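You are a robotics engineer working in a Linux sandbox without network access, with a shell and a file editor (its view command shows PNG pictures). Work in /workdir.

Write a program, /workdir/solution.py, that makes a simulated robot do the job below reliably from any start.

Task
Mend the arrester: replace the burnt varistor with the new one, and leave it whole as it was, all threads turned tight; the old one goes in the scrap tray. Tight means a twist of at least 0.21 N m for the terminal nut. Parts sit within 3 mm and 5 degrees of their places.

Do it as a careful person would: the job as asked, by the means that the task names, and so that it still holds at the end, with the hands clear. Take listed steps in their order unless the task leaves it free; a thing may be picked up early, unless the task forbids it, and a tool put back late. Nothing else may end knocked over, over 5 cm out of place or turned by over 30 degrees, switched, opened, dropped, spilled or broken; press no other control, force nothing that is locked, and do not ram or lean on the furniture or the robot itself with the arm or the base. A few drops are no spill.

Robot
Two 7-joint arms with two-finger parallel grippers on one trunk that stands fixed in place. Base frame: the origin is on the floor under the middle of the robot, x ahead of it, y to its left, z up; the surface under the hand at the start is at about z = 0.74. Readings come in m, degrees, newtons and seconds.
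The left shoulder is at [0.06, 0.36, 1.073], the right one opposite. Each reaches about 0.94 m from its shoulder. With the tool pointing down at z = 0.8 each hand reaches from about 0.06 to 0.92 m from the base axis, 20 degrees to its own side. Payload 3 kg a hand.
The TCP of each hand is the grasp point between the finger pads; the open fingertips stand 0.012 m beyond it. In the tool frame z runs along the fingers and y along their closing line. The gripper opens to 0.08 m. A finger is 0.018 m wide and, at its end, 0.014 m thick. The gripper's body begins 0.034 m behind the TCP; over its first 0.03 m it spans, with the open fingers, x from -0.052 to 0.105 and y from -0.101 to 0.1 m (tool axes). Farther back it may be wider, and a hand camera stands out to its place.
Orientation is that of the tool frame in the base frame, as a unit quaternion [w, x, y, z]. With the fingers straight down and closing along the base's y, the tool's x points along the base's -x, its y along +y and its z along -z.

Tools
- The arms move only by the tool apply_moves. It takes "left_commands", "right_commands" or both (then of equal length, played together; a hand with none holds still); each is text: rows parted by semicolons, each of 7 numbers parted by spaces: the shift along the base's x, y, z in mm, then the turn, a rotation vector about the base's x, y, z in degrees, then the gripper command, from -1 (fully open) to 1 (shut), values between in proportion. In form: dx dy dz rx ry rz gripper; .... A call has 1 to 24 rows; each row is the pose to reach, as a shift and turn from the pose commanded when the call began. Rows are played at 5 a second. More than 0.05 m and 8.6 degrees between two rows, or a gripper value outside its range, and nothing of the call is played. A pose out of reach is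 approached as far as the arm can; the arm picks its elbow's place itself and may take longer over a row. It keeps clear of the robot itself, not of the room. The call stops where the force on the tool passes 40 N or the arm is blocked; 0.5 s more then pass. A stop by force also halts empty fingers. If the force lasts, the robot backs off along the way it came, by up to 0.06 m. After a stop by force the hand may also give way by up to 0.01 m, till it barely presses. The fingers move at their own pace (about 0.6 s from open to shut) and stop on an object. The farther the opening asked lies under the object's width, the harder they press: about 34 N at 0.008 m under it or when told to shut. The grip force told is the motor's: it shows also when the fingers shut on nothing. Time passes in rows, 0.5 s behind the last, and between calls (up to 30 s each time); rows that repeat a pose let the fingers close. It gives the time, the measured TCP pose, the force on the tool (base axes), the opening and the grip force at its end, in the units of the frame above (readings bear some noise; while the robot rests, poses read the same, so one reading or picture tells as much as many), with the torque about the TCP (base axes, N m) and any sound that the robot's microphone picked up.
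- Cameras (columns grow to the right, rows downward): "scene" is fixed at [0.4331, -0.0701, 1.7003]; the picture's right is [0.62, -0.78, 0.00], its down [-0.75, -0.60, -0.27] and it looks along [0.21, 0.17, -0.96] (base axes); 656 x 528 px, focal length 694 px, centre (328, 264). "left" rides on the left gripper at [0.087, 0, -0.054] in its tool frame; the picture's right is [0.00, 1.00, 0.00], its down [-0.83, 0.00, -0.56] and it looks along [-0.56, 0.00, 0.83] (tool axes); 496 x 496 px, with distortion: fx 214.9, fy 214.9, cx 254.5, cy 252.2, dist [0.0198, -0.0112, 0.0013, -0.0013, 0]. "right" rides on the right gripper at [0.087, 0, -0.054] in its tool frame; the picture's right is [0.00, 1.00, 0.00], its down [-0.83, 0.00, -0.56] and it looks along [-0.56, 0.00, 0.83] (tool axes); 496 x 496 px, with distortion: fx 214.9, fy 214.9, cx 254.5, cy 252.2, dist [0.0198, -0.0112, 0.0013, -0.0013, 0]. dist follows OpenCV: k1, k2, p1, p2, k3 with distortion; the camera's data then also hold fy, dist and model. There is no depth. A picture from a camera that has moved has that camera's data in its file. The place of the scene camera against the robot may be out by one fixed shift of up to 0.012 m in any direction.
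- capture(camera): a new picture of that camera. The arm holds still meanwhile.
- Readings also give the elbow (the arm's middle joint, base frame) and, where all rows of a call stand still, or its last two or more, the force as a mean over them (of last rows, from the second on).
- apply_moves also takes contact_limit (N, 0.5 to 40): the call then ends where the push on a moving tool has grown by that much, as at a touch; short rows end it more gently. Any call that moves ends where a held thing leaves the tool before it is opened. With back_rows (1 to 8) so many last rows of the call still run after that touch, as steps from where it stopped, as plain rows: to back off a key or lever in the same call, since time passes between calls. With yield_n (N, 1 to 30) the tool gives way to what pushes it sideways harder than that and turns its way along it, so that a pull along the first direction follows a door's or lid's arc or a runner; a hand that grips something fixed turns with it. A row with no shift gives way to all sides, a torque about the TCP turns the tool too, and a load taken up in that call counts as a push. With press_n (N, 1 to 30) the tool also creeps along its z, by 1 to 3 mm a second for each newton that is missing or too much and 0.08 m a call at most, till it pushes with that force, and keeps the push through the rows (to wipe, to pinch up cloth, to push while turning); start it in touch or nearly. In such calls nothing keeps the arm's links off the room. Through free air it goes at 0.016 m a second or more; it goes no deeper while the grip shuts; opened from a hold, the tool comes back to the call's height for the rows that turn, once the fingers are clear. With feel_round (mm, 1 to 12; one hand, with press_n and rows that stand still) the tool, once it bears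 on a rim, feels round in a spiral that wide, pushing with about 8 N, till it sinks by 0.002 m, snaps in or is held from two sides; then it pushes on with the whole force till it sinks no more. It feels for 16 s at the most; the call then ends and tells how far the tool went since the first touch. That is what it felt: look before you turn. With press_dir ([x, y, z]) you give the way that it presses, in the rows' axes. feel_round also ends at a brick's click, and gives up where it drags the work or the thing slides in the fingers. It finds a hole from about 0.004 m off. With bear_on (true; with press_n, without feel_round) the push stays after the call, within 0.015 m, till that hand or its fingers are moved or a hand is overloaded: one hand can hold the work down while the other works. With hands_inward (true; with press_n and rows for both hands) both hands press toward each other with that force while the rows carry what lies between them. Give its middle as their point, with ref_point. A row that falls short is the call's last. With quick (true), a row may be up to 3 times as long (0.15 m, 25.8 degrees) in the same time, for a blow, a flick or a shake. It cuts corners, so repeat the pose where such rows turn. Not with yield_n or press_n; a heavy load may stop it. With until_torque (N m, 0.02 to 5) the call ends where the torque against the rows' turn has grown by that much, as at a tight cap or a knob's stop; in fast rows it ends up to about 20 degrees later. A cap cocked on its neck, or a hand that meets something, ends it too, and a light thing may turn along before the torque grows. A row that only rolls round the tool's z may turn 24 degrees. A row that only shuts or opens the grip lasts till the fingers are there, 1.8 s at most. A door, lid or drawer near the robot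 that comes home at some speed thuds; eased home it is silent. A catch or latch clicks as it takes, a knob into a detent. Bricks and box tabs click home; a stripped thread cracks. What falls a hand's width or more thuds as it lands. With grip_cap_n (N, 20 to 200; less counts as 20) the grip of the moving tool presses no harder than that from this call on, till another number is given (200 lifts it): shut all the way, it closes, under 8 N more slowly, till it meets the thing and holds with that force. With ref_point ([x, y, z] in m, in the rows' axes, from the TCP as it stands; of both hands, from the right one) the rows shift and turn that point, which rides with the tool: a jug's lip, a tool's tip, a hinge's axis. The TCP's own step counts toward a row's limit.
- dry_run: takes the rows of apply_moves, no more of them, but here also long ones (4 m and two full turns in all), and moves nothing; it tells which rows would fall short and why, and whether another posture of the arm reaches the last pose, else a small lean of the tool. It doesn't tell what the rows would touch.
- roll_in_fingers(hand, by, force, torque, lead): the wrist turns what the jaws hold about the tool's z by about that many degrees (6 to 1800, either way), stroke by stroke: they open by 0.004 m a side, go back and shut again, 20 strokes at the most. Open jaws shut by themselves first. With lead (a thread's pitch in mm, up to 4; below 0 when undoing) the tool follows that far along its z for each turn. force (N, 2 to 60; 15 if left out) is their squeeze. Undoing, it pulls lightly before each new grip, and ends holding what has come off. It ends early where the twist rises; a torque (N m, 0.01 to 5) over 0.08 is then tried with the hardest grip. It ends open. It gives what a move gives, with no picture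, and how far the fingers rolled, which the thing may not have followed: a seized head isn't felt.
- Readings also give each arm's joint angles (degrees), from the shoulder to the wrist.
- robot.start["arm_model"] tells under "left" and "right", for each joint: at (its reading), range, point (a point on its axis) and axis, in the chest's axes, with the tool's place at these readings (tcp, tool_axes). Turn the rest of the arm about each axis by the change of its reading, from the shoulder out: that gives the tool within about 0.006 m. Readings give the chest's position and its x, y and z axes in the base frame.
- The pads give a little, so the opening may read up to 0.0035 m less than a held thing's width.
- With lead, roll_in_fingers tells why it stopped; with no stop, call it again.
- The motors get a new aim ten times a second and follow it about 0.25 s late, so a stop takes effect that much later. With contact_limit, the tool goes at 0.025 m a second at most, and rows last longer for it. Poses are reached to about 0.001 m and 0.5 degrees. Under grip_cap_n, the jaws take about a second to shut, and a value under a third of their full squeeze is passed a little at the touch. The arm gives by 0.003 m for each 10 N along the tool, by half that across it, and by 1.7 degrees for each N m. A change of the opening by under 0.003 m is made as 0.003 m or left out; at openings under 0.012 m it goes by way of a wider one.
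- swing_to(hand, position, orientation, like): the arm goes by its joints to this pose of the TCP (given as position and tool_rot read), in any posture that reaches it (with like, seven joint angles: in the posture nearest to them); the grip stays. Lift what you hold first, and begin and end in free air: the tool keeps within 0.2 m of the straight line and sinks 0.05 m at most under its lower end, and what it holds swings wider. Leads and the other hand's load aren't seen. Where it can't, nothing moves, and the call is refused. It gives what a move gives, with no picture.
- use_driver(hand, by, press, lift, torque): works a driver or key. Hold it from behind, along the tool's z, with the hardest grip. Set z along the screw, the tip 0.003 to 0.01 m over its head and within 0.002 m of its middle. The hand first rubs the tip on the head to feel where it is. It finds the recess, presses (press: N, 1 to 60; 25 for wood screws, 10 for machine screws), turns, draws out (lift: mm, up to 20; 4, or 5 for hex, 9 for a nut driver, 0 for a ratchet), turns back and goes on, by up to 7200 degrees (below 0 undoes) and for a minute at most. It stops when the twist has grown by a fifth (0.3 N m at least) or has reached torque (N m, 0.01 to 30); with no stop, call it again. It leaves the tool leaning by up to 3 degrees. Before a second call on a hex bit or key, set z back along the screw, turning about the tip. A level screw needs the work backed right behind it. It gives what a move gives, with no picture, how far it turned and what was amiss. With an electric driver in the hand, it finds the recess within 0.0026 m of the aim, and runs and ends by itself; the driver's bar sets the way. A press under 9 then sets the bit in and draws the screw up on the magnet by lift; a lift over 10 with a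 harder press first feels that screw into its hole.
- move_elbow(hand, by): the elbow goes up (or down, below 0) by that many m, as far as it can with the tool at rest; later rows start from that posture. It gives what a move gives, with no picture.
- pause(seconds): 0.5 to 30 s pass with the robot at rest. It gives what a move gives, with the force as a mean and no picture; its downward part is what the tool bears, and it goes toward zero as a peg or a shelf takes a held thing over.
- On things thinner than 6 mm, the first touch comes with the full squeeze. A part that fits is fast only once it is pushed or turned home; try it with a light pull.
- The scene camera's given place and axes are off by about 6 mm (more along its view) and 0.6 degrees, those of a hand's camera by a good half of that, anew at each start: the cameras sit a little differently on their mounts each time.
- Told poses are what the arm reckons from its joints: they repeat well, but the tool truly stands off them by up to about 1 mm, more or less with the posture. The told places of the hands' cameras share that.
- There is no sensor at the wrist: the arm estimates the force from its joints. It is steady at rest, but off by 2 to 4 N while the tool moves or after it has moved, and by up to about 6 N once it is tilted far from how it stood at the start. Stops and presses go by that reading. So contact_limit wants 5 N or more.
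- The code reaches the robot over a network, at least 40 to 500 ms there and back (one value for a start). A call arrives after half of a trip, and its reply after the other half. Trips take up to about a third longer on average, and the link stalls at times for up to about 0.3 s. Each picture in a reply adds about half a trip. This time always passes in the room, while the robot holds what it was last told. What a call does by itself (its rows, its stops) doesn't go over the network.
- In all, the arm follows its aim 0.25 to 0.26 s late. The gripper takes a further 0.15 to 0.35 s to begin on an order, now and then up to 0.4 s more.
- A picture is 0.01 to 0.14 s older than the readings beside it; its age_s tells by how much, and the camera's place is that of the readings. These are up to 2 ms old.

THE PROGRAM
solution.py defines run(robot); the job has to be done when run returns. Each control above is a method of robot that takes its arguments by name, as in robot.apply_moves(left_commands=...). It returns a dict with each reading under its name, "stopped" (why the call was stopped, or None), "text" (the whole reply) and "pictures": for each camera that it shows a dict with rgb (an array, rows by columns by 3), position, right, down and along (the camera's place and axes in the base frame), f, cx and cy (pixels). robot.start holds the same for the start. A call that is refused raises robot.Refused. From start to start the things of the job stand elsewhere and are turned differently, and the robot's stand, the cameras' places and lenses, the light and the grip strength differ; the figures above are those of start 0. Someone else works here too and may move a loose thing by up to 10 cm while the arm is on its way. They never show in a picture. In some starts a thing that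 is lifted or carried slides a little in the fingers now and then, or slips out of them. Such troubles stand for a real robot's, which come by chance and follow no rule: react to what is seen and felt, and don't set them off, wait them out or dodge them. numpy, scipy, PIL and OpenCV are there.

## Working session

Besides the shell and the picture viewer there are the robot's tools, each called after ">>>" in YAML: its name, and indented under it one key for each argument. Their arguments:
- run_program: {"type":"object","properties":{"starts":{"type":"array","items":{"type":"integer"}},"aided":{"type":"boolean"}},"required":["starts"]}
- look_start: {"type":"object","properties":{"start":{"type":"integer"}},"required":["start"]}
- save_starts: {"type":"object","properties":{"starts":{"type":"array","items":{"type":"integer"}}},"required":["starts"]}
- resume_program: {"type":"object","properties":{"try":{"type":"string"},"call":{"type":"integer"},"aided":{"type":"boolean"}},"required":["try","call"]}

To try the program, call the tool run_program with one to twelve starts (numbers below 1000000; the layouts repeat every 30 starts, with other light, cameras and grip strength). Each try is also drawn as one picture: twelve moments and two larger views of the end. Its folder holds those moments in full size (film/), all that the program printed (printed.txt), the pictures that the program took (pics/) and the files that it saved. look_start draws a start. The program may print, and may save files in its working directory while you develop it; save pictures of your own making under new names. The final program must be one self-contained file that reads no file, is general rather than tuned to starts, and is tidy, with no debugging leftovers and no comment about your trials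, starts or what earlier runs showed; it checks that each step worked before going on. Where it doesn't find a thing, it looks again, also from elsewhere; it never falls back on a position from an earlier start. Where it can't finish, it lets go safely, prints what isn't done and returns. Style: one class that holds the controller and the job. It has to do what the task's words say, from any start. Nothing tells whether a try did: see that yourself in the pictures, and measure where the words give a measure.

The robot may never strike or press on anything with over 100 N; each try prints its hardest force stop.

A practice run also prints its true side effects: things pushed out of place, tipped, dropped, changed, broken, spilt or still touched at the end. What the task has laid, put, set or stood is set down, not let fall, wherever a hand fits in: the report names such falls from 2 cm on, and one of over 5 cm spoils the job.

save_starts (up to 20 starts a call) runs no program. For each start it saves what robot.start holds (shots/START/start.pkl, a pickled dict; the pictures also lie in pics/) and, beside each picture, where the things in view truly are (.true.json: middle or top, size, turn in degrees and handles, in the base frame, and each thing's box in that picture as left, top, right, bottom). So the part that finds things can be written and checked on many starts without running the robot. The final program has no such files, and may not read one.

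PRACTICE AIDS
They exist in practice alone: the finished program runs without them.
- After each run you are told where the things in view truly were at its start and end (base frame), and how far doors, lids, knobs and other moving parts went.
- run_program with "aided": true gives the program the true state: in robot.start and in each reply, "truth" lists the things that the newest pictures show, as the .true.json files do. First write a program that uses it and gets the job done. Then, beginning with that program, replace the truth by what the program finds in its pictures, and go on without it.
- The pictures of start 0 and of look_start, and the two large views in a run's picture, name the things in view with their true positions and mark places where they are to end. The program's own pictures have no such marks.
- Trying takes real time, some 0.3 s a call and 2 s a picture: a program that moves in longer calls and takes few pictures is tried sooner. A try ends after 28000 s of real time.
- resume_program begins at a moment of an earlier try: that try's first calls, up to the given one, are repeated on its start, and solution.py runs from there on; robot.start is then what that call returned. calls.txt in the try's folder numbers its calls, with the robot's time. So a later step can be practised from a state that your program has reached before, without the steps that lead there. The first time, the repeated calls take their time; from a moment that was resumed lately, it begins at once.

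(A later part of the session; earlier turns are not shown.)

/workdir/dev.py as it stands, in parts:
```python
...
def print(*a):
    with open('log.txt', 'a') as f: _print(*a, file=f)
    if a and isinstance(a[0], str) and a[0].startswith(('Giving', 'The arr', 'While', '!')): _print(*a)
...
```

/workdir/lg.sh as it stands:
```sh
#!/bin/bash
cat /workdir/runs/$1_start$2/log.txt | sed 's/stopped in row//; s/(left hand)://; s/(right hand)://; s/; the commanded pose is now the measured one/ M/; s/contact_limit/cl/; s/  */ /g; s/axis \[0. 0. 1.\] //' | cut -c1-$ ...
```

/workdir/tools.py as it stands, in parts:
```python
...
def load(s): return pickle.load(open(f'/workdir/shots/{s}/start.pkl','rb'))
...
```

```bash
cd /workdir && sed -n 1160,1212p core.py; ls runs | tail -20; ./lg.sh 034 16 220 | tail -70
```

```text
            self.park(arm, able[0])

    # The job

    def find_work(self):
        """Maps the mat and finds the arrester, the tray and the new varistor."""
        plate = box(0.055, PLATE_TOP, [(ring(PLATE_TOP + 0.001, 0.0056, at), 1) for at in CORNERS * 0.044])
        below = shifted(self.housing.model, HOUSING_SEAT - NUT_SEAT) + shifted(plate, -NUT_SEAT)
        for attempt in range(4):
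            try:
                views = self.survey(attempt)
                self.map_mat(views)
                spot, score = self.sighting(views, self.nut, self.mat > 0.04)
                if score < 0.3 or not self.sight_tray(views):
                    raise LookupError('the arrester or the tray is not in sight')
                self.nut.place, self.nut.foot = 'arrester', np.r_[spot, NUT_SEAT]
                self.main = next((arm for arm in self.arms if self.reaches(arm, spot, 1.0)), self.main)
                self.examine(self.main, self.nut, [turned(UP * k * np.pi / 24) for k in range(12)], below)
                break
            except LookupError as trouble:
                print(f'Trying again: {trouble}.')
        else:
            raise RuntimeError('the arrester and the tray were not found')
        self.axis = self.nut.foot[:2].copy()
        self.plate = rectangle(self.axis, heading(self.nut.axes[:, 0]), (0.055, 0.055))
        self.housing.place, self.housing.foot = 'arrester', np.r_[self.axis, HOUSING_SEAT]
        self.first_survey, self.first_views = attempt, views
        spot, score = self.sighting(views, self.spare, self.mat > 0)
        if score > 0.3:
            self.spare.place, self.spare.foot = 'table', np.r_[spot, TABLE]

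    def read_stack(self):
        """Looks at the bared stack; gives the burnt varistor and the sound ones over it, from the bottom up."""
        arm, seats = self.main, STACK_FOOT + self.spare.height * np.arange(4)
        low, high = self.yaw_range(arm, self.axis)
        for yaw in np.clip(arm.aim[3], low + 50, high - 50), low + 20, high - 20:
            self.hover(arm, upright(self.axis, 0, yaw), ROD_TOP + 0.02)
            view = self.look(arm)
            side = ring(0, self.spare.radius, self.axis)
            side = side[np.argsort(np.linalg.norm(side - view.position, axis=1))[:13]]
            green = np.array([np.mean([sampled(np.float32(view.keys['green']), project(view, side + UP * (seat + z)))
                                       for z in (0.008, 0.011, 0.014)]) for seat in seats])
            if np.sum(green < 0.15) == 1 and np.sum(green > 0.3) == 3:
                level = int(green.argmin())
                stack = [new_part('varistor' if k > level else 'burnt varistor', seats[k]) for k in range(level, 4)]
                for part in stack:
                    part.place, part.foot = 'arrester', np.r_[self.axis, part.seat]
                self.parts += stack
                self.spare.seat = seats[level]
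                return stack[0], stack[1:]
        raise RuntimeError('no single burnt varistor shows in the stack')

    def mend(self):
030_start61
030_start7
030_start82
030_start95
031_start104
031_start28
031_start6
031_start61
031_start7
031_start82
032_start61
033_start61
034_start104
034_start13
034_start16
034_start19
034_start22
034_start26
034_start33
034_start61
[259 385s] measure#60 new varistor True [408.5 31.2 751. ] 0/0 score 0.89 err [0.5 0.2 0. ] tilt 0 yaw -26
[260 387s] grasp left new varistor [408.2 30.9 756. -67.5 -0. -0.1] gap 0.03 N 33.0
[269 401s] on rod#61 new varistor -0.9 score 0.76 err [ 0.2 -0.1 0. ] tilt 0 yaw -25
[269 401s] == carry varistor table -> arrester
[269 401s] grip left [330. 59. 756. 22. 0. 0.] w 30 then 0 room 39.0
[274 408s] measure#62 varistor True [330.4 59.2 751. ] 0/164 score 0.8 err [0.4 0.2 0. ] tilt 0 yaw 81
[277 412s] measure#63 varistor True [330.3 59.2 751. ] 0/164 score 0.76 err [0.3 0.2 0. ] tilt 0 yaw 81
[278 415s] grasp left varistor [330.4 59.1 756. 22.5 0.1 -0.1] gap 0.0296 N 33.4
[282 426s] play {'cl': 7} [449.7 129.2 853.5 22.5 0. -0.1] F [2.3, -0.2, -1.9] gap 0.0296 21 touch; line
[286 429s] on rod#64 varistor -0.4 score 0.82 err [0.2 0.9 0. ] tilt 0 yaw 80
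[286 429s] == carry housing table -> arrester
[286 429s] grip left [510. 289. 834. 22. 0. 0.] w 47 then 0 room 67.0
[291 434s] measure#65 housing True [510.1 289.6 791.6] 0/139 score 0.81 err [0.1 0.6 0.6] tilt 0 yaw -70
[293 437s] measure#66 housing True [510.2 289.3 791.6] 0/139 score 0.81 err [0.2 0.3 0.6] tilt 0 yaw -70
[294 439s] grasp left housing [510. 289.4 834.1 22.4 -0.1 0.1] gap 0.0472 N 33.2
[300 456s] play {'cl': 7} [450.5 130.4 858.4 2.7 0.1 0.2] F [0.8, 0.1, -3.6] gap 0.0472 15 touch; line
[304 460s] on rod#67 housing 0.1 score 0.64 err [ 0.2 -0.1 0.5] tilt 0 yaw -89
[304 460s] == carry nut table -> arrester
[305 460s] grip left [394. 189. 759. -47. -35. 0.] w 31 then -35 room 10.0
[311 468s] measure#68 nut False [394. 189.3 749. ] 0/0 score 0.25 err [ 3. -0.7 -5. ] tilt 41 yaw 7
Trying again: the nut is not where it was.
[315 474s] GLIDE [ 550. 300. 1060. -45. 0. 0.] miss [-147.2 -104.8 -210.2 -2.1 -0.1 0.2] [7.3, 22.7, 22.8, 126.8, 163.7, -33.0, -184.8]
Trying again: the left hand did not get where it was sent.
[316 474s] GLIDE [ 550. 300. 1060. -45. 0. 0.] miss [-145.7 -102.1 -207.6 -2.2 -0.6 0.3] [6.4, 22.1, 23.2, 127.1, 163.9, -32.7, -185.6]
Trying again: the left hand did not get where it was sent.
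[317 475s] GLIDE [ 550. 300. 1060. -45. 0. 0.] miss [-143.8 -99.7 -205.7 -2.1 -1.1 0.4] [5.6, 21.6, 23.5, 127.4, 164.1, -32.4, -186.2]
Trying again: the left hand did not get where it was sent.
[318 476s] GLIDE [ 550. 300. 1060. -45. 0. 0.] miss [-141.8 -97.8 -203. -2.1 -1.1 0.4] [5.0, 21.5, 23.7, 127.1, 164.3, -32.9, -186.7]
Trying again: the left hand did not get where it was sent.
[319 477s] GLIDE [ 550. 300. 1060. -45. 0. 0.] miss [-140.7 -96. -201. -2. -1.7 0.5] [4.3, 20.9, 24.0, 127.5, 164.5, -32.5, -187.3]
Trying again: the left hand did not get where it was sent.
[320 478s] GLIDE [ 550. 300. 1060. -45. 0. 0.] miss [-138. -94.7 -198.5 -2. -1.7 0.5] [3.7, 20.8, 24.2, 127.1, 164.7, -33.0, -187.9]
Trying again: the left hand did not get where it was sent.
[321 478s] GLIDE [ 550. 300. 1060. -45. 0. 0.] miss [-137.6 -93.2 -196.6 -2. -2. 1.1] [3.9, 20.2, 24.1, 127.6, 164.3, -32.6, -187.5]
Trying again: the left hand did not get where it was sent.
[323 480s] GLIDE [ 550. 300. 1060. -45. 0. 0.] miss [-135.5 -90.5 -194.6 -2. -2. 1.1] [3.2, 20.0, 24.3, 127.4, 164.5, -32.9, -188.1]
Trying again: the left hand did not get where it was sent.
[325 481s] GLIDE [ 550. 300. 1060. -45. 0. 0.] miss [-134.7 -87.7 -193.6 -2.2 -2.5 1.2] [2.3, 19.5, 24.5, 127.9, 164.7, -32.4, -188.9]
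Trying again: the left hand did not get where it was sent.
[327 483s] GLIDE [ 550. 300. 1060. -45. 0. 0.] miss [-132.9 -85.4 -191.4 -2.1 -2.5 1.2] [1.7, 19.4, 24.7, 127.6, 164.8, -32.7, -189.5]
Trying again: the left hand did not get where it was sent.
[329 484s] GLIDE [ 550. 300. 1060. -45. 0. 0.] miss [-131.2 -82.8 -189.2 -1.6 -3.1 1.3] [0.6, 19.0, 25.4, 127.9, 164.8, -32.5, -189.4]
Trying again: the left hand did not get where it was sent.
[330 485s] GLIDE [418.8 217.2 870.8 -46.6 0. 0. ] miss [ 0.2 -0.2 0.1 0. -3.1 1.3] [0.6, 19.0, 25.4, 127.8, 164.8, -32.5, -189.4]
Trying again: the left hand did not get where it was sent.
[331 486s] GLIDE [419. 217. 870.9 -46.6 0. 0. ] miss [-1. 0.5 -1.3 0. -3.1 1.3] [0.5, 19.0, 25.4, 128.0, 164.8, -32.3, -189.4]
Trying again: the left hand did not get where it was sent.
[333 488s] GLIDE [ 550. 300. 1060. -45. 0. 0.] miss [-130.7 -80.4 -189. -1.6 -3.1 1.3] [0.0, 18.9, 25.6, 128.0, 164.8, -32.5, -189.8]
Trying again: the left hand did not get where it was sent.
[334 488s] GLIDE [419.3 219.6 871. -46.6 0. 0. ] miss [ 0. 0.2 -0.9 -0.1 -3.1 1.3] [0.0, 19.0, 25.6, 128.0, 164.7, -32.4, -189.7]
Trying again: the left hand did not get where it was sent.
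[336 490s] GLIDE [ 550. 300. 1060. -45. 0. 0.] miss [-129.5 -78.7 -187.8 -1.6 -3.1 1.3] [-0.6, 18.9, 25.8, 127.9, 164.9, -32.7, -190.2]
Trying again: the left hand did not get where it was sent.
[337 491s] GLIDE [420.5 221.3 872.2 -46.6 0. 0. ] miss [-0.8 0.4 -1.3 -0.1 -3.1 1.3] [-0.6, 18.9, 25.8, 128.1, 164.8, -32.5, -190.1]
Trying again: the left hand did not get where it was sent.
[338 492s] GLIDE [419.7 221.7 870.9 -46.7 0. 0. ] miss [-0.1 0.2 -0.8 0. -3.1 1.3] [-0.5, 19.0, 25.8, 128.1, 164.7, -32.3, -190.0]
Trying again: the left hand did not get where it was sent.
[340 493s] GLIDE [ 550. 300. 1060. -45. 0. 0.] miss [-129.7 -76.5 -188.8 -1.7 -3.1 1.3] [-0.9, 18.9, 26.0, 128.0, 164.7, -32.5, -190.3]
Trying again: the left hand did not get where it was sent.
[341 494s] GLIDE [420.3 223.5 871.2 -46.7 0. 0. ] miss [-0.6 0.3 -0.9 0. -3.1 1.3] [-1.0, 18.9, 26.0, 128.2, 164.7, -32.3, -190.3]
Trying again: the left hand did not get where it was sent.
[343 495s] GLIDE [ 550. 300. 1060. -45. 0. 0.] miss [-128.7 -74.3 -187.9 -1.7 -3. 1.2] [-1.5, 18.8, 26.1, 128.0, 164.8, -32.6, -190.8]
Trying again: the left hand did not get where it was sent.
[344 496s] GLIDE [421.3 225.7 872.1 -46.7 0. 0. ] miss [-0.6 0.5 -1. -0. -3.1 1.3] [-1.5, 18.8, 26.1, 128.2, 164.7, -32.5, -190.7]
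Trying again: the left hand did not get where it was sent.
[345 497s] GLIDE [420.7 226.2 871.1 -46.7 0. 0. ] miss [-0.6 0.6 -0.9 0. -3.1 1.3] [-1.5, 18.8, 26.1, 128.3, 164.6, -32.3, -190.7]
Trying again: the left hand did not get where it was sent.
Giving up: the nut does not get to the arrester. Not done: tighten the nut.
[346 498s] GLIDE [420.1 226.8 960.2 -46.7 -3.1 1.3] miss [ -0.5 -0.8 -85.3 0. 0. 0. ] [-2.3, 18.3, 27.0, 128.3, 164.8, -32.9, -190.8]
While withdrawing: the left hand did not get where it was sent.
```

```bash
cd /workdir && ./lg.sh 034 19 220 | tail -75; ./lg.sh 034 22 200 | tail -40
```

```text
[216 368s] rest at [652. -98. 771. 7. 0. 0.] room 8.0
[217 368s] GLIDE [531.7 -98. 812.5 6.5 0. 0. ] miss [ 6.2 11.9 53. -0.1 -0.2 -0.2] [163.8, -87.5, -91.9, 97.8, -88.0, 87.6, 88.0]
Trying again: the left hand did not get where it was sent.
[217 368s] == carry burnt varistor hand -> tray
[217 368s] rest at [652. -98. 771. 6. 0. 0.] room 8.0
[218 369s] GLIDE [531.7 -98. 812.5 6.4 0. 0. ] miss [ 6.2 12. 48.6 0.1 -0.1 -0.2] [163.8, -89.1, -91.3, 97.8, -89.4, 88.4, 88.0]
Trying again: the left hand did not get where it was sent.
[218 369s] == carry burnt varistor hand -> tray
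[218 369s] rest at [652. -98. 771. 7. 0. 0.] room 8.0
[219 370s] GLIDE [531.7 -98. 812.5 6.5 0. 0. ] miss [ 6.3 11.9 44.5 0.5 -0.1 -0.2] [163.8, -89.2, -91.7, 97.8, -89.6, 88.0, 88.5]
Trying again: the left hand did not get where it was sent.
[219 370s] == carry burnt varistor hand -> tray
[219 370s] rest at [652. -98. 771. 7. 0. 0.] room 8.0
[220 371s] GLIDE [531.7 -98. 812.5 7. 0. 0. ] miss [ 3.7 11. 33.6 -0.1 0. -0.6] [163.7, -98.8, -86.2, 98.3, -98.1, 94.5, 88.3]
Trying again: the left hand did not get where it was sent.
[220 371s] == carry burnt varistor hand -> tray
[220 371s] rest at [652. -98. 771. 7. 0. 0.] room 8.0
[221 372s] GLIDE [531.7 -98. 812.5 6.9 0. 0. ] miss [ 4.1 10.5 28.9 0.1 0. -0.6] [163.6, -96.0, -88.7, 98.1, -95.6, 91.5, 88.5]
Trying again: the left hand did not get where it was sent.
[221 372s] == carry burnt varistor hand -> tray
[221 372s] rest at [652. -98. 771. 7. 0. 0.] room 8.0
[222 373s] GLIDE [531.7 -98. 812.5 7. 0. 0. ] miss [ 3.8 10. 27.9 -0.1 0. -0.6] [163.7, -94.4, -90.0, 98.0, -94.2, 90.0, 88.6]
Trying again: the left hand did not get where it was sent.
[222 373s] == carry burnt varistor hand -> tray
[222 373s] rest at [652. -98. 771. 7. 0. 0.] room 8.0
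[223 374s] GLIDE [531.7 -98. 812.5 6.9 0. 0. ] miss [ 3.8 10.4 26.5 0. 0. -0.6] [163.6, -95.3, -89.6, 98.0, -95.1, 90.6, 88.5]
Trying again: the left hand did not get where it was sent.
[223 374s] == carry burnt varistor hand -> tray
[223 374s] rest at [652. -98. 771. 7. 0. 0.] room 8.0
[224 374s] GLIDE [531.7 -98. 812.5 6.9 0. 0. ] miss [ 3.9 10.3 25.3 0. 0. -0.6] [163.7, -95.3, -89.7, 98.0, -95.1, 90.5, 88.5]
Trying again: the left hand did not get where it was sent.
[224 374s] == carry burnt varistor hand -> tray
[224 374s] rest at [652. -98. 771. 7. 0. 0.] room 8.0
[225 375s] GLIDE [531.7 -98. 812.5 6.9 0. 0. ] miss [ 3.7 10.3 24.2 0. 0. -0.6] [163.7, -95.4, -89.8, 98.0, -95.2, 90.4, 88.5]
Trying again: the left hand did not get where it was sent.
[225 375s] == carry burnt varistor hand -> tray
[225 375s] rest at [652. -98. 771. 7. 0. 0.] room 8.0
[226 376s] GLIDE [531.7 -98. 812.5 6.9 0. 0. ] miss [ 3.1 10.1 23.7 0. 0. -0.6] [163.7, -95.3, -89.8, 98.0, -95.2, 90.3, 88.6]
Trying again: the left hand did not get where it was sent.
[226 376s] == carry burnt varistor hand -> tray
[226 376s] rest at [652. -98. 771. 7. 0. 0.] room 8.0
[227 377s] GLIDE [531.7 -98. 812.5 6.9 0. 0. ] miss [ 3.2 9.9 22.2 0. 0. -0.6] [163.7, -95.4, -90.0, 98.0, -95.2, 90.2, 88.6]
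Trying again: the left hand did not get where it was sent.
[227 377s] == carry burnt varistor hand -> tray
[227 377s] rest at [652. -98. 771. 7. 0. 0.] room 8.0
[228 378s] GLIDE [531.7 -98. 812.5 6.9 0. 0. ] miss [ 3.5 9.8 21.2 0. 0. -0.6] [163.7, -97.4, -88.6, 98.0, -97.1, 91.8, 88.4]
Trying again: the left hand did not get where it was sent.
[228 378s] == carry burnt varistor hand -> tray
[228 378s] rest at [652. -98. 771. 7. 0. 0.] room 8.0
[229 379s] GLIDE [531.7 -98. 812.5 6.9 0. 0. ] miss [ 3.3 9.9 19.7 0.6 0.2 -0.6] [163.7, -97.5, -88.8, 98.0, -97.1, 91.6, 88.9]
Trying again: the left hand did not get where it was sent.
[229 379s] == carry burnt varistor hand -> tray
[229 379s] rest at [652. -98. 771. 7. 0. 0.] room 8.0
[230 380s] GLIDE [531.7 -98. 812.5 7.5 0. 0. ] miss [ 3.4 10.2 18.4 0. 0.2 -0.6] [163.7, -97.5, -88.9, 98.0, -97.2, 91.5, 88.9]
Trying again: the left hand did not get where it was sent.
[230 380s] == carry burnt varistor hand -> tray
[230 380s] rest at [652. -98. 771. 7. 0. 0.] room 8.0
[231 380s] GLIDE [531.7 -98. 812.5 7.5 0. 0. ] miss [ 3.2 10.1 17.3 0. 0.2 -0.6] [163.7, -97.6, -89.0, 98.0, -97.2, 91.4, 88.9]
Trying again: the left hand did not get where it was sent.
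[231 380s] == carry burnt varistor hand -> tray
[231 380s] rest at [652. -98. 771. 7. 0. 0.] room 8.0
[232 381s] GLIDE [531.7 -98. 812.5 7.5 0. 0. ] miss [ 3.4 10. 15.8 0. 0.2 -0.6] [163.7, -97.6, -89.1, 97.9, -97.3, 91.3, 88.9]
Trying again: the left hand did not get where it was sent.
[232 381s] == carry burnt varistor hand -> tray
[232 381s] rest at [652. -98. 771. 7. 0. 0.] room 8.0
[233 382s] GLIDE [531.7 -98. 812.5 7.5 0. 0. ] miss [ 3.4 10. 15.7 0. 0.2 -0.6] [163.7, -97.6, -89.1, 97.9, -97.3, 91.3, 88.9]
Trying again: the left hand did not get where it was sent.
[233 382s] == carry burnt varistor hand -> tray
[233 382s] rest at [652. -98. 771. 7. 0. 0.] room 8.0
[234 383s] GLIDE [531.7 -98. 812.5 7.5 0. 0. ] miss [ 3.4 10. 13.5 0. 0.2 -0.6] [163.7, -98.7, -88.7, 97.9, -98.3, 91.9, 88.8]
Trying again: the left hand did not get where it was sent.
Giving up: the burnt varistor does not get to the tray. Not done: scrap the burnt varistor, fit the new varistor, close the arrester, tighten the nut.
[234 383s] rest at [540. -40. 768. -73. 0. 0.] room 27.0
[236 389s] play {'cl': 7} [539.1 -40.4 767.2 -72.2 -0.5 -0.1] F [-0.9, -1.2, 1.7] gap 0.029 13 touch; line
[239 391s] measure#32 burnt varistor True [538.8 -39.8 751. ] 0/117 score 0.76 err [-0.2 0.2 0. ] tilt 0 yaw -139
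[200 357s] grip left [597. 180. 756. -1. 0. 0.] w 30 then 0 room 28.0
[205 366s] measure#30 new varistor True [596.9 182.5 751. ] 0/0 score 0.91 err [-0.1 -0.5 0. ] tilt 0 yaw -110
[208 371s] measure#31 new varistor True [597.1 182.5 751. ] 0/0 score 0.88 err [ 0.1 -0.5 0. ] tilt 0 yaw -110
[209 373s] grasp left new varistor [596.9 182.5 756. -0.5 -0. 0. ] gap 0.03 N 33.7
[218 389s] on rod#32 new varistor -1.3 score 0.81 err [ 0.3 -0.6 0. ] tilt 0 yaw -110
[218 389s] == carry varistor table -> arrester
[218 389s] grip left [530. 439. 756. 19. 0. 0.] w 30 then 0 room 40.0
[223 398s] measure#33 varistor True [530.4 439.5 751. ] 0/0 score 0.88 no truth
[225 402s] measure#34 varistor True [530.2 439.5 751. ] 0/0 score 0.75 no truth
[226 405s] grasp left varistor [530.2 439.2 756. 19.4 -0. -0.1] gap 0.0295 N 34.2
[230 417s] play {'cl': 7} [700.3 179.7 854.8 19.3 -0.1 -0.1] F [0.4, 0.3, 2.0] gap 0.0295 21 touch; line
[234 421s] on rod#35 varistor -0.1 score 0.8 err [ 0.3 -0.6 0. ] tilt 180 yaw 54
[234 421s] == carry housing table -> arrester
[234 421s] grip left [701. 320. 834. -91. 0. 0.] w 47 then 0 room 73.0
[239 429s] measure#36 housing True [701. 320.1 791.6] 0/156 score 0.84 err [1. 0.1 0.6] tilt 0 yaw -30
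[241 434s] measure#37 housing True [700.8 320.2 791.6] 0/156 score 0.85 err [0.8 0.2 0.6] tilt 0 yaw -30
[242 436s] grasp left housing [700.5 320. 834.1 -90.6 0. 0.1] gap 0.0466 N 33.7
[248 455s] play {'cl': 7} [ 700.7 179.3 858.3 -150.9 -0.2 -0.1] F [0.4, 0.6, -1.2] gap 0.0466 15 touch; line
[252 459s] on rod#38 housing 0.0 score 0.86 err [0.3 0.4 0.5] tilt 0 yaw -91
[252 459s] == carry nut table -> arrester
[253 459s] grip left [701. 492. 759. -91. 55. 0.] w 31 then 55 room -1.0
[260 476s] grasp left nut [701.1 491.8 759. -90.9 55.1 -0.1] gap 0.0309 N 33.8
[262 478s] rest at [ 540. 430. 759. -111. 55. 0.] room 68.0
[268 494s] play {'cl': 7} [ 540. 430.8 758.9 -110.7 55.2 0.1] F [-1.4, 0.9, 0.7] gap 0.031 13 touch; line
[285 516s] examine#42 left nut [540.2 430.8 748.8] [('1/174', 0.94, 235), ('179/2', 0.59, 117)] err [ 0.2 -0.2 -0.2] tilt 0 yaw -27
[285 516s] == carry nut table -> arrester
[285 516s] grip left [ 540. 431. 754. -157. 0. 0.] w 31 then 0 room 36.0
[288 522s] measure#43 nut True [540.3 431. 749. ] 0/0 score 0.83 err [0.3 0. 0. ] tilt 0 yaw -27
[290 526s] measure#44 nut True [540.3 430.9 749. ] 0/0 score 0.86 err [ 0.3 -0.1 0. ] tilt 0 yaw -27
[291 528s] grasp left nut [ 540.3 430.7 753.8 -156.6 -0. -0. ] gap 0.031 N 34.1
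[295 541s] start thread [-152.0]
[296 544s] play {'cl': 7} [701.1 179.8 891.5 78.8 0.1 0.1] F [1.0, -0.3, 0.1] gap 0.0312 12 touch; line
[296 544s] SLID nut [-1.5 0.2 4.5] -> [3. 0.5 5.5] tilt 11 at [701. 180. 892. 79. 0. 0.]
[297 546s] play {'cl': 7} [700.9 179.8 891.2 78.8 -0.1 -0.1] F [0.9, -0.1, -0.3] gap 0.0311 3 touch; line
[298 550s] play {'press_n': 5} [ 699.3 180. 888.5 -200.9 0.2 0.2] F [-1.2, -0.2, 3.3] gap 0.031 
[299 552s] play {'cl': 7} [ 699.3 180. 888.5 -201. 0.2 0.2] F [-2.2, 0.3, -0.2] gap 0.031 3 touch; line
[346 644s] twist 0.638 [-166.0]
[364 664s] twist 0.252 [-166.0]
[367 666s] on rod#45 nut -0.1 score 0.84 err [ 0.3 -0.6 0. ] tilt 0 yaw -166
The arrester is mended.
```

```bash
cd /workdir && ./lg.sh 034 19 200 | head -75 | tail -62; cat probe_tail.txt; ./lg.sh 034 16 200 | head -30
```

```text
[72 128s] SOUND ['heard: thud']
Trying again: the nut slipped out of the fingers.
[83 143s] sighting#10 nut [0.54 0.57] 0.85 err [-2.5 5.1 1. ] tilt 180 yaw 13
[94 157s] examine#14 left nut [546.1 564.7 750.3] [('0/150', 0.89, 91), ('159/145', 0.57, 45)] err [ 0.1 -0.3 1.3] tilt 180 yaw 13
[94 157s] == carry housing arrester -> table
[99 170s] grasp left housing [ 600.2 80. 858. -161.5 0. 0. ] gap 0.0469 N 44.1
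[100 173s] rest at [ 510. -20. 834. -171. 0. 0.] room 46.0
[104 178s] DROP housing [ 544. 18. 910. -161. -39. 0.]
Trying again: the housing slipped out of the fingers.
[116 195s] sighting#17 housing [ 0.57 -0.04] 0.62 err [-17.3 -16.8 -22. ] tilt 90 yaw -51
[127 206s] examine#21 left housing [585.7 -21.1 771.3] [('89/39', 0.54, 102), ('91/-141', 0.38, -79)] err [ 0.7 0.9 -0.7] tilt 90 yaw -51
[127 206s] == carry housing astray -> table
[127 206s] grip left [552. -49. 775. 39. 0. 0.] w 66 then 0 room 10.0
[133 230s] grasp left housing [551.7 -49. 775.5 39.1 -0. 0. ] gap 0.0644 N 43.4
[135 231s] rest at [ 478. -112. 778. -211. 0. 0.] room 48.0
[140 246s] play {'cl': 7} [ 477.8 -112.7 775.6 -210.9 -0.1 -0.2] F [0.3, -0.3, -2.3] gap 0.0644 13 touch; line
[154 265s] examine#25 left housing [440.6 -90.2 771.5] [('89/149', 0.6, 197), ('84/-39', 0.27, -231)] err [-0.4 -0.2 -0.5] tilt 90 yaw 59
[154 265s] == carry housing astray -> table
[155 265s] grip left [404. -68. 772. -31. -35. 0.] w 47 then 54 room 87.0
[161 286s] grasp left housing [404.1 -68.2 772.2 -30.9 -35. 0.2] gap 0.0462 N 43.8
[163 287s] rest at [440. 310. 834. -31. 54. 0.] room 67.0
[169 300s] play {'cl': 7} [441. 309.7 835.5 -30.8 54.1 -0.1] F [-0.3, 0.1, 0.1] gap 0.0462 12 touch; line
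[185 317s] examine#29 left housing [442.2 309. 791.6] [('0/-35', 0.84, 438), ('177/80', 0.29, -210)] err [0.2 0. 0.6] tilt 0 yaw 138
[189 325s] == carry varistor arrester -> table
[193 331s] grasp left varistor [ 600.1 80.2 854. -162.3 -0.1 -0. ] gap 0.0297 N 43.6
[194 332s] rest at [540. -40. 756. 48. 0. 0.] room 15.0
[198 342s] GLIDE [540.2 -40.1 775. 47.6 0. 0. ] miss [ 0.4 0.9 114.7 -0.3 0.6 -0.1] [163.6, -50.9, -115.0, 106.8, -53.7, 59.9, 118.7]
Trying again: the left hand did not get where it was sent.
[198 342s] == carry varistor hand -> table
[198 342s] rest at [500. 170. 756. -23. 0. 0.] room 36.0
[201 349s] play {'cl': 7} [500. 170.2 755.7 -22.7 -0.2 0. ] F [-0.1, -0.3, 2.0] gap 0.0297 12 touch; line
[204 351s] measure#31 varistor True [500.3 170.2 751. ] 0/-111 score 0.89 err [0.3 0.2 0. ] tilt 0 yaw 50
[204 351s] == carry burnt varistor arrester -> tray
[209 359s] grasp left burnt varistor [600.4 79.8 843.5 -22.7 0. -0. ] gap 0.029 N 43.6
[210 361s] rest at [652. -98. 771. 7. 0. 0.] room 8.0
[211 363s] GLIDE [531.7 -98. 922.5 7.3 0. 0. ] miss [ 5.5 12.6 0.1 -1.8 0.1 0.1] [163.9, -78.8, -91.4, 97.2, -78.9, 87.4, 86.2]
Trying again: the left hand did not get where it was sent.
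[211 363s] == carry burnt varistor hand -> tray
[211 363s] rest at [652. -98. 771. 6. 0. 0.] room 8.0
[212 364s] GLIDE [531.7 -98. 812.5 5.5 0. 0. ] miss [ 5.9 13. 100. -0. 0.1 0. ] [163.7, -79.1, -92.3, 97.5, -79.4, 86.4, 86.2]
Trying again: the left hand did not get where it was sent.
[212 364s] == carry burnt varistor hand -> tray
[212 364s] rest at [652. -98. 771. 6. 0. 0.] room 8.0
[213 365s] GLIDE [531.7 -98. 812.5 5.5 0. 0. ] miss [ 5.1 12.3 77.2 0.5 -0.3 -0.1] [163.7, -82.0, -92.9, 98.2, -82.9, 85.8, 87.4]
Trying again: the left hand did not get where it was sent.
[213 365s] == carry burnt varistor hand -> tray
[213 365s] rest at [652. -98. 771. 6. 0. 0.] room 8.0
[214 366s] GLIDE [531.7 -98. 812.5 6. 0. 0. ] miss [ 4.4 12. 69.3 -0.1 -0.1 -0.2] [163.7, -85.4, -91.5, 98.1, -85.8, 87.7, 87.6]
Trying again: the left hand did not get where it was sent.
[214 366s] == carry burnt varistor hand -> tray
[214 366s] rest at [652. -98. 771. 6. 0. 0.] room 8.0
[215 367s] GLIDE [531.7 -98. 812.5 5.8 0. 0. ] miss [ 5.1 11.7 62.8 0. -0.1 -0.2] [163.7, -85.7, -92.0, 98.0, -86.1, 87.2, 87.5]
Trying again: the left hand did not get where it was sent.
[215 367s] == carry burnt varistor hand -> tray
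[215 367s] rest at [652. -98. 771. 6. 0. 0.] room 8.0
[216 368s] GLIDE [531.7 -98. 812.5 5.8 0. 0. ] miss [ 5.6 12.1 57.5 0.7 -0.1 -0.2] [163.7, -87.4, -91.4, 98.0, -87.7, 88.0, 88.1]
Trying again: the left hand did not get where it was sent.
[216 368s] == carry burnt varistor hand -> tray
[216 368s] rest at [652. -98. 771. 7. 0. 0.] room 8.0
[217 368s] GLIDE [531.7 -98. 812.5 6.5 0. 0. ] miss [ 6.2 11.9 53. -0.1 -0.2 -0.2] [163.8, -87.5, -91.9, 97.8, -88.0, 87.6, 88.0]
Trying again: the left hand did not get where it was sent.
[217 368s] == carry burnt varistor hand -> tray
def run(robot):
    s = revive(robot, '031_start61', 39); arm = s.arms[0]; part = s.housing
    s.state = robot.apply_moves(left_commands='0 0 0 0 0 0 -1'); arm.aim = s.measured(arm, arm.aim[3])
    _print(arm.aim, s.state['left_joint angles'], s.yaw_range(arm, middle(part)))
    _print(robot.start.get('arm_model', {}).get('left') if 'arm_model' in robot.start else '')
    def probe(pose):
        tilted = pose + [0, 0, 0.06, 0, 0, 0]; over = s.drawn_in(arm, tilted)
        path = np.vstack([np.linspace(arm.aim, over, 14)[1:-1], np.linspace(over, tilted, 8), pose])
        return robot.dry_run(**s.commands(arm, s.rows_to(arm, path)))['text']
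    _print(probe(np.array([.490, .203, .7726, -197, 55, 0]))[-600:])
    for xy in ([.49, .2], [.49, -.06], [.65, .25], [.36, -.1], [.4, .35]):
        az = heading(np.array(xy) - arm.shoulder[:2])
        for tilt in (55, -35):
            _print(xy, tilt, ' '.join(f"{r}{'-' if 'fall short' in probe(np.array([*xy, .7726, az + r, tilt, 0])) else '+'}{'w' if s.wrist(arm, np.array([*xy, .7726, az + r, tilt, 0]))[2] < TABLE + .1 else ''}" for r in range(-185, 96, 20)))
[7 9s] sighting#3 nut [0.45 0.13] 0.98 err [ -0.6 -1.6 -126. ] tilt 0 yaw -90
[18 20s] examine#7 left nut [450.2 129.9 876. ] [('0/0', 0.76, 609)] err [ 0.2 -0.1 0. ] tilt 0 yaw -90
[18 20s] sighting#7 new varistor [0.41 0.02] 1.0 err [ 1.3 -1.1 -1. ] tilt 0 yaw -23
[18 20s] == carry nut arrester -> table
[24 36s] play {'cl': 7} [450.2 129.9 881.9 64.4 0.1 0.1] F [-0.4, 1.2, -1.1] gap 0.0308 3 touch; line
[30 47s] play {'cl': 7} [450.3 129.8 883. 64.5 0. 0.2] F [-0.3, -0.5, -0.9] gap 0.0312 3 touch; line
[36 58s] play {'cl': 7} [450.2 129.8 883.9 64.4 0.1 0.2] F [1.9, -0.9, -0.4] gap 0.0308 3 touch; line
[42 70s] play {'cl': 7} [449.9 129.7 886. 64.2 0.1 0.3] F [0.0, -1.4, -2.0] gap 0.0316 3 touch; line
[48 81s] play {'cl': 7} [450. 129.5 886.2 64.4 0. 0.2] F [-0.2, -0.4, 0.1] gap 0.0312 3 touch; line
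[54 92s] play {'cl': 7} [450.4 130.1 887.9 64.4 -0.1 0.4] F [-0.3, 1.2, -2.1] gap 0.0312 3 touch; line
[60 103s] play {'cl': 7} [450. 129.4 888.8 64.3 0. 0. ] F [0.2, 0.4, 0.0] gap 0.0308 3 touch; line
[67 114s] rest at [440. 270. 754. -86. 0. 0.] room 44.0
[71 120s] DROP nut [441. 259. 840. 64. 39. 0.]
Trying again: the nut slipped out of the fingers.
[83 136s] sighting#10 nut [0.39 0.19] 0.95 err [ 1.9 -0.4 -4. ] tilt 41 yaw 7
[95 150s] examine#14 left nut [394. 189.3 749.6] [('6/151', 0.6, 49), ('67/127', 0.59, 41)] err [ 3. -0.7 -4.4] tilt 41 yaw 7
[95 150s] == carry housing arrester -> table
[101 162s] grasp left housing [ 450.2 130. 858. -165.6 -0. -0.1] gap 0.0464 N 32.7
[102 164s] rest at [ 510. 290. 834. -146. 0. 0.] room 68.0
[106 172s] play {'cl': 7} [ 509.7 290.2 834.5 -145.6 0. 0.3] F [0.8, 1.4, -4.1] gap 0.0464 12 touch; line
[109 175s] measure#15 housing True [510.2 289.1 791.6] 0/139 score 0.83 err [0.2 0.1 0.6] tilt 0 yaw -70
[112 178s] == carry varistor arrester -> table
[116 185s] grasp left varistor [ 450. 130.1 854. -145.6 0. 0. ] gap 0.0296 N 32.9
[117 186s] rest at [330. 60. 756. 24. 0. 0.] room 28.0
[122 198s] play {'cl': 7} [330.5 59.2 756.1 24.7 0. -0.1] F [0.0, 2.3, 5.0] gap 0.0296 12 touch; line
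[125 200s] measure#17 varistor True [329.9 59. 751. ] 0/164 score 0.78 err [-0.1 -0. 0. ] tilt 0 yaw 81
[125 200s] == carry burnt varistor arrester -> tray
[130 209s] grasp left burnt varistor [450.5 130. 843.5 14.5 0. -0.1] gap 0.0293 N 33.1
[131 210s] rest at [496. -44. 771. -26. 0. 0.] room 8.0
[134 218s] play {} [495.9 -44.2 813. -25.3 0.2 -0.1] F [0.8, 0.3, -1.1] gap 0.0191 6 the held thing left the tool M
```

```bash
cd /workdir && sed -n 160,192p runs/034_start19/calls.txt | cut -c1-200; sed -n 303,316p runs/034_start16/calls.txt | cut -c1-200; python - <<'P'
import pickle
d=pickle.load(open('shots/0/start.pkl','rb'))
print(d['arm_model']['left']); print(d['arm_model']['right'])
P
```

```text
160 283.8 s apply_moves
161 285.6 s apply_moves
162 286.7 s apply_moves
163 287.0 s dry_run
164 288.8 s apply_moves
165 290.6 s apply_moves
166 293.8 s apply_moves
167 296.0 s apply_moves
168 296.8 s apply_moves
169 299.8 s apply_moves
170 301.0 s apply_moves
171 302.2 s apply_moves
172 303.5 s apply_moves
173 305.7 s apply_moves
174 307.5 s apply_moves
175 308.5 s apply_moves
176 308.6 s capture
177 310.3 s apply_moves
178 311.4 s apply_moves
179 311.5 s capture
180 313.2 s apply_moves
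181 314.2 s apply_moves
182 314.3 s capture
183 316.1 s apply_moves
184 317.1 s apply_moves
185 317.2 s capture
186 321.1 s apply_moves
187 323.8 s apply_moves
188 324.6 s apply_moves
189 324.7 s capture
190 326.0 s apply_moves
191 326.8 s apply_moves
192 329.6 s apply_moves
303 459.5 s apply_moves
304 459.5 s capture
305 460.1 s dry_run
306 461.1 s apply_moves
307 462.1 s apply_moves
308 464.1 s apply_moves
309 465.9 s apply_moves
310 467.6 s apply_moves
311 467.7 s capture
312 469.3 s apply_moves
313 470.8 s apply_moves
314 472.8 s apply_moves
315 473.6 s apply_moves
316 474.4 s apply_moves
{'at': [9.19, -11.75, 5.88, 123.84, 1.28, 67.89, 14.44], 'range': [[-164.0, 164.0], [-99.0, 99.0], [-164.0, 164.0], [6.0, 174.0], [-164.0, 164.0], [-33.0, 179.0], [-209.0, 119.0]], 'point': [[0.06, 0.36, 0.0], [0.06, 0.36, 0.0], [-0.0035, 0.3703, 0.3094], [0.0744, 0.3491, 0.3261], [0.4485, 0.2508, 0.2578], [0.4485, 0.2508, 0.2578], [0.5337, 0.2288, 0.1507]], 'axis': [[0.0, 0.0, -1.0], [0.1596, 0.9872, 0.0], [0.2011, -0.0325, -0.979], [0.2578, 0.966, 0.0209], [-0.897, 0.2312, 0.3768], [0.2497, 0.9683, 0.0001], [0.0004, -0.0002, 1.0]], 'slides': [False, False, False, False, False, False, False], 'tcp': [0.5336, 0.2288, 0.0507], 'tool_axes': [[-1.0, 0.0004, 0.0004], [0.0004, 1.0, 0.0002], [-0.0004, 0.0002, -1.0]]}
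{'at': [5.23, 8.29, 5.2, 106.95, -0.89, 64.73, 10.75], 'range': [[-164.0, 164.0], [-99.0, 99.0], [-164.0, 164.0], [6.0, 174.0], [-164.0, 164.0], [-33.0, 179.0], [-209.0, 119.0]], 'point': [[0.06, -0.36, 0.0], [0.06, -0.36, 0.0], [0.1054, -0.3558, 0.3127], [0.1857, -0.341, 0.3009], [0.5618, -0.2709, 0.212], [0.5618, -0.2709, 0.212], [0.6484, -0.2545, 0.1051]], 'axis': [[0.0, 0.0, 1.0], [-0.0912, 0.9958, 0.0], [0.1436, 0.0131, 0.9896], [-0.1802, 0.9835, 0.0131], [0.889, 0.1685, -0.4258], [-0.1868, 0.9824, -0.001], [0.0014, -0.0008, -1.0]], 'slides': [False, False, False, False, False, False, False], 'tcp': [0.6485, -0.2546, 0.0051], 'tool_axes': [[-1.0, -0.0003, -0.0014], [-0.0003, 1.0, -0.0008], [0.0014, -0.0008, -1.0]]}
```

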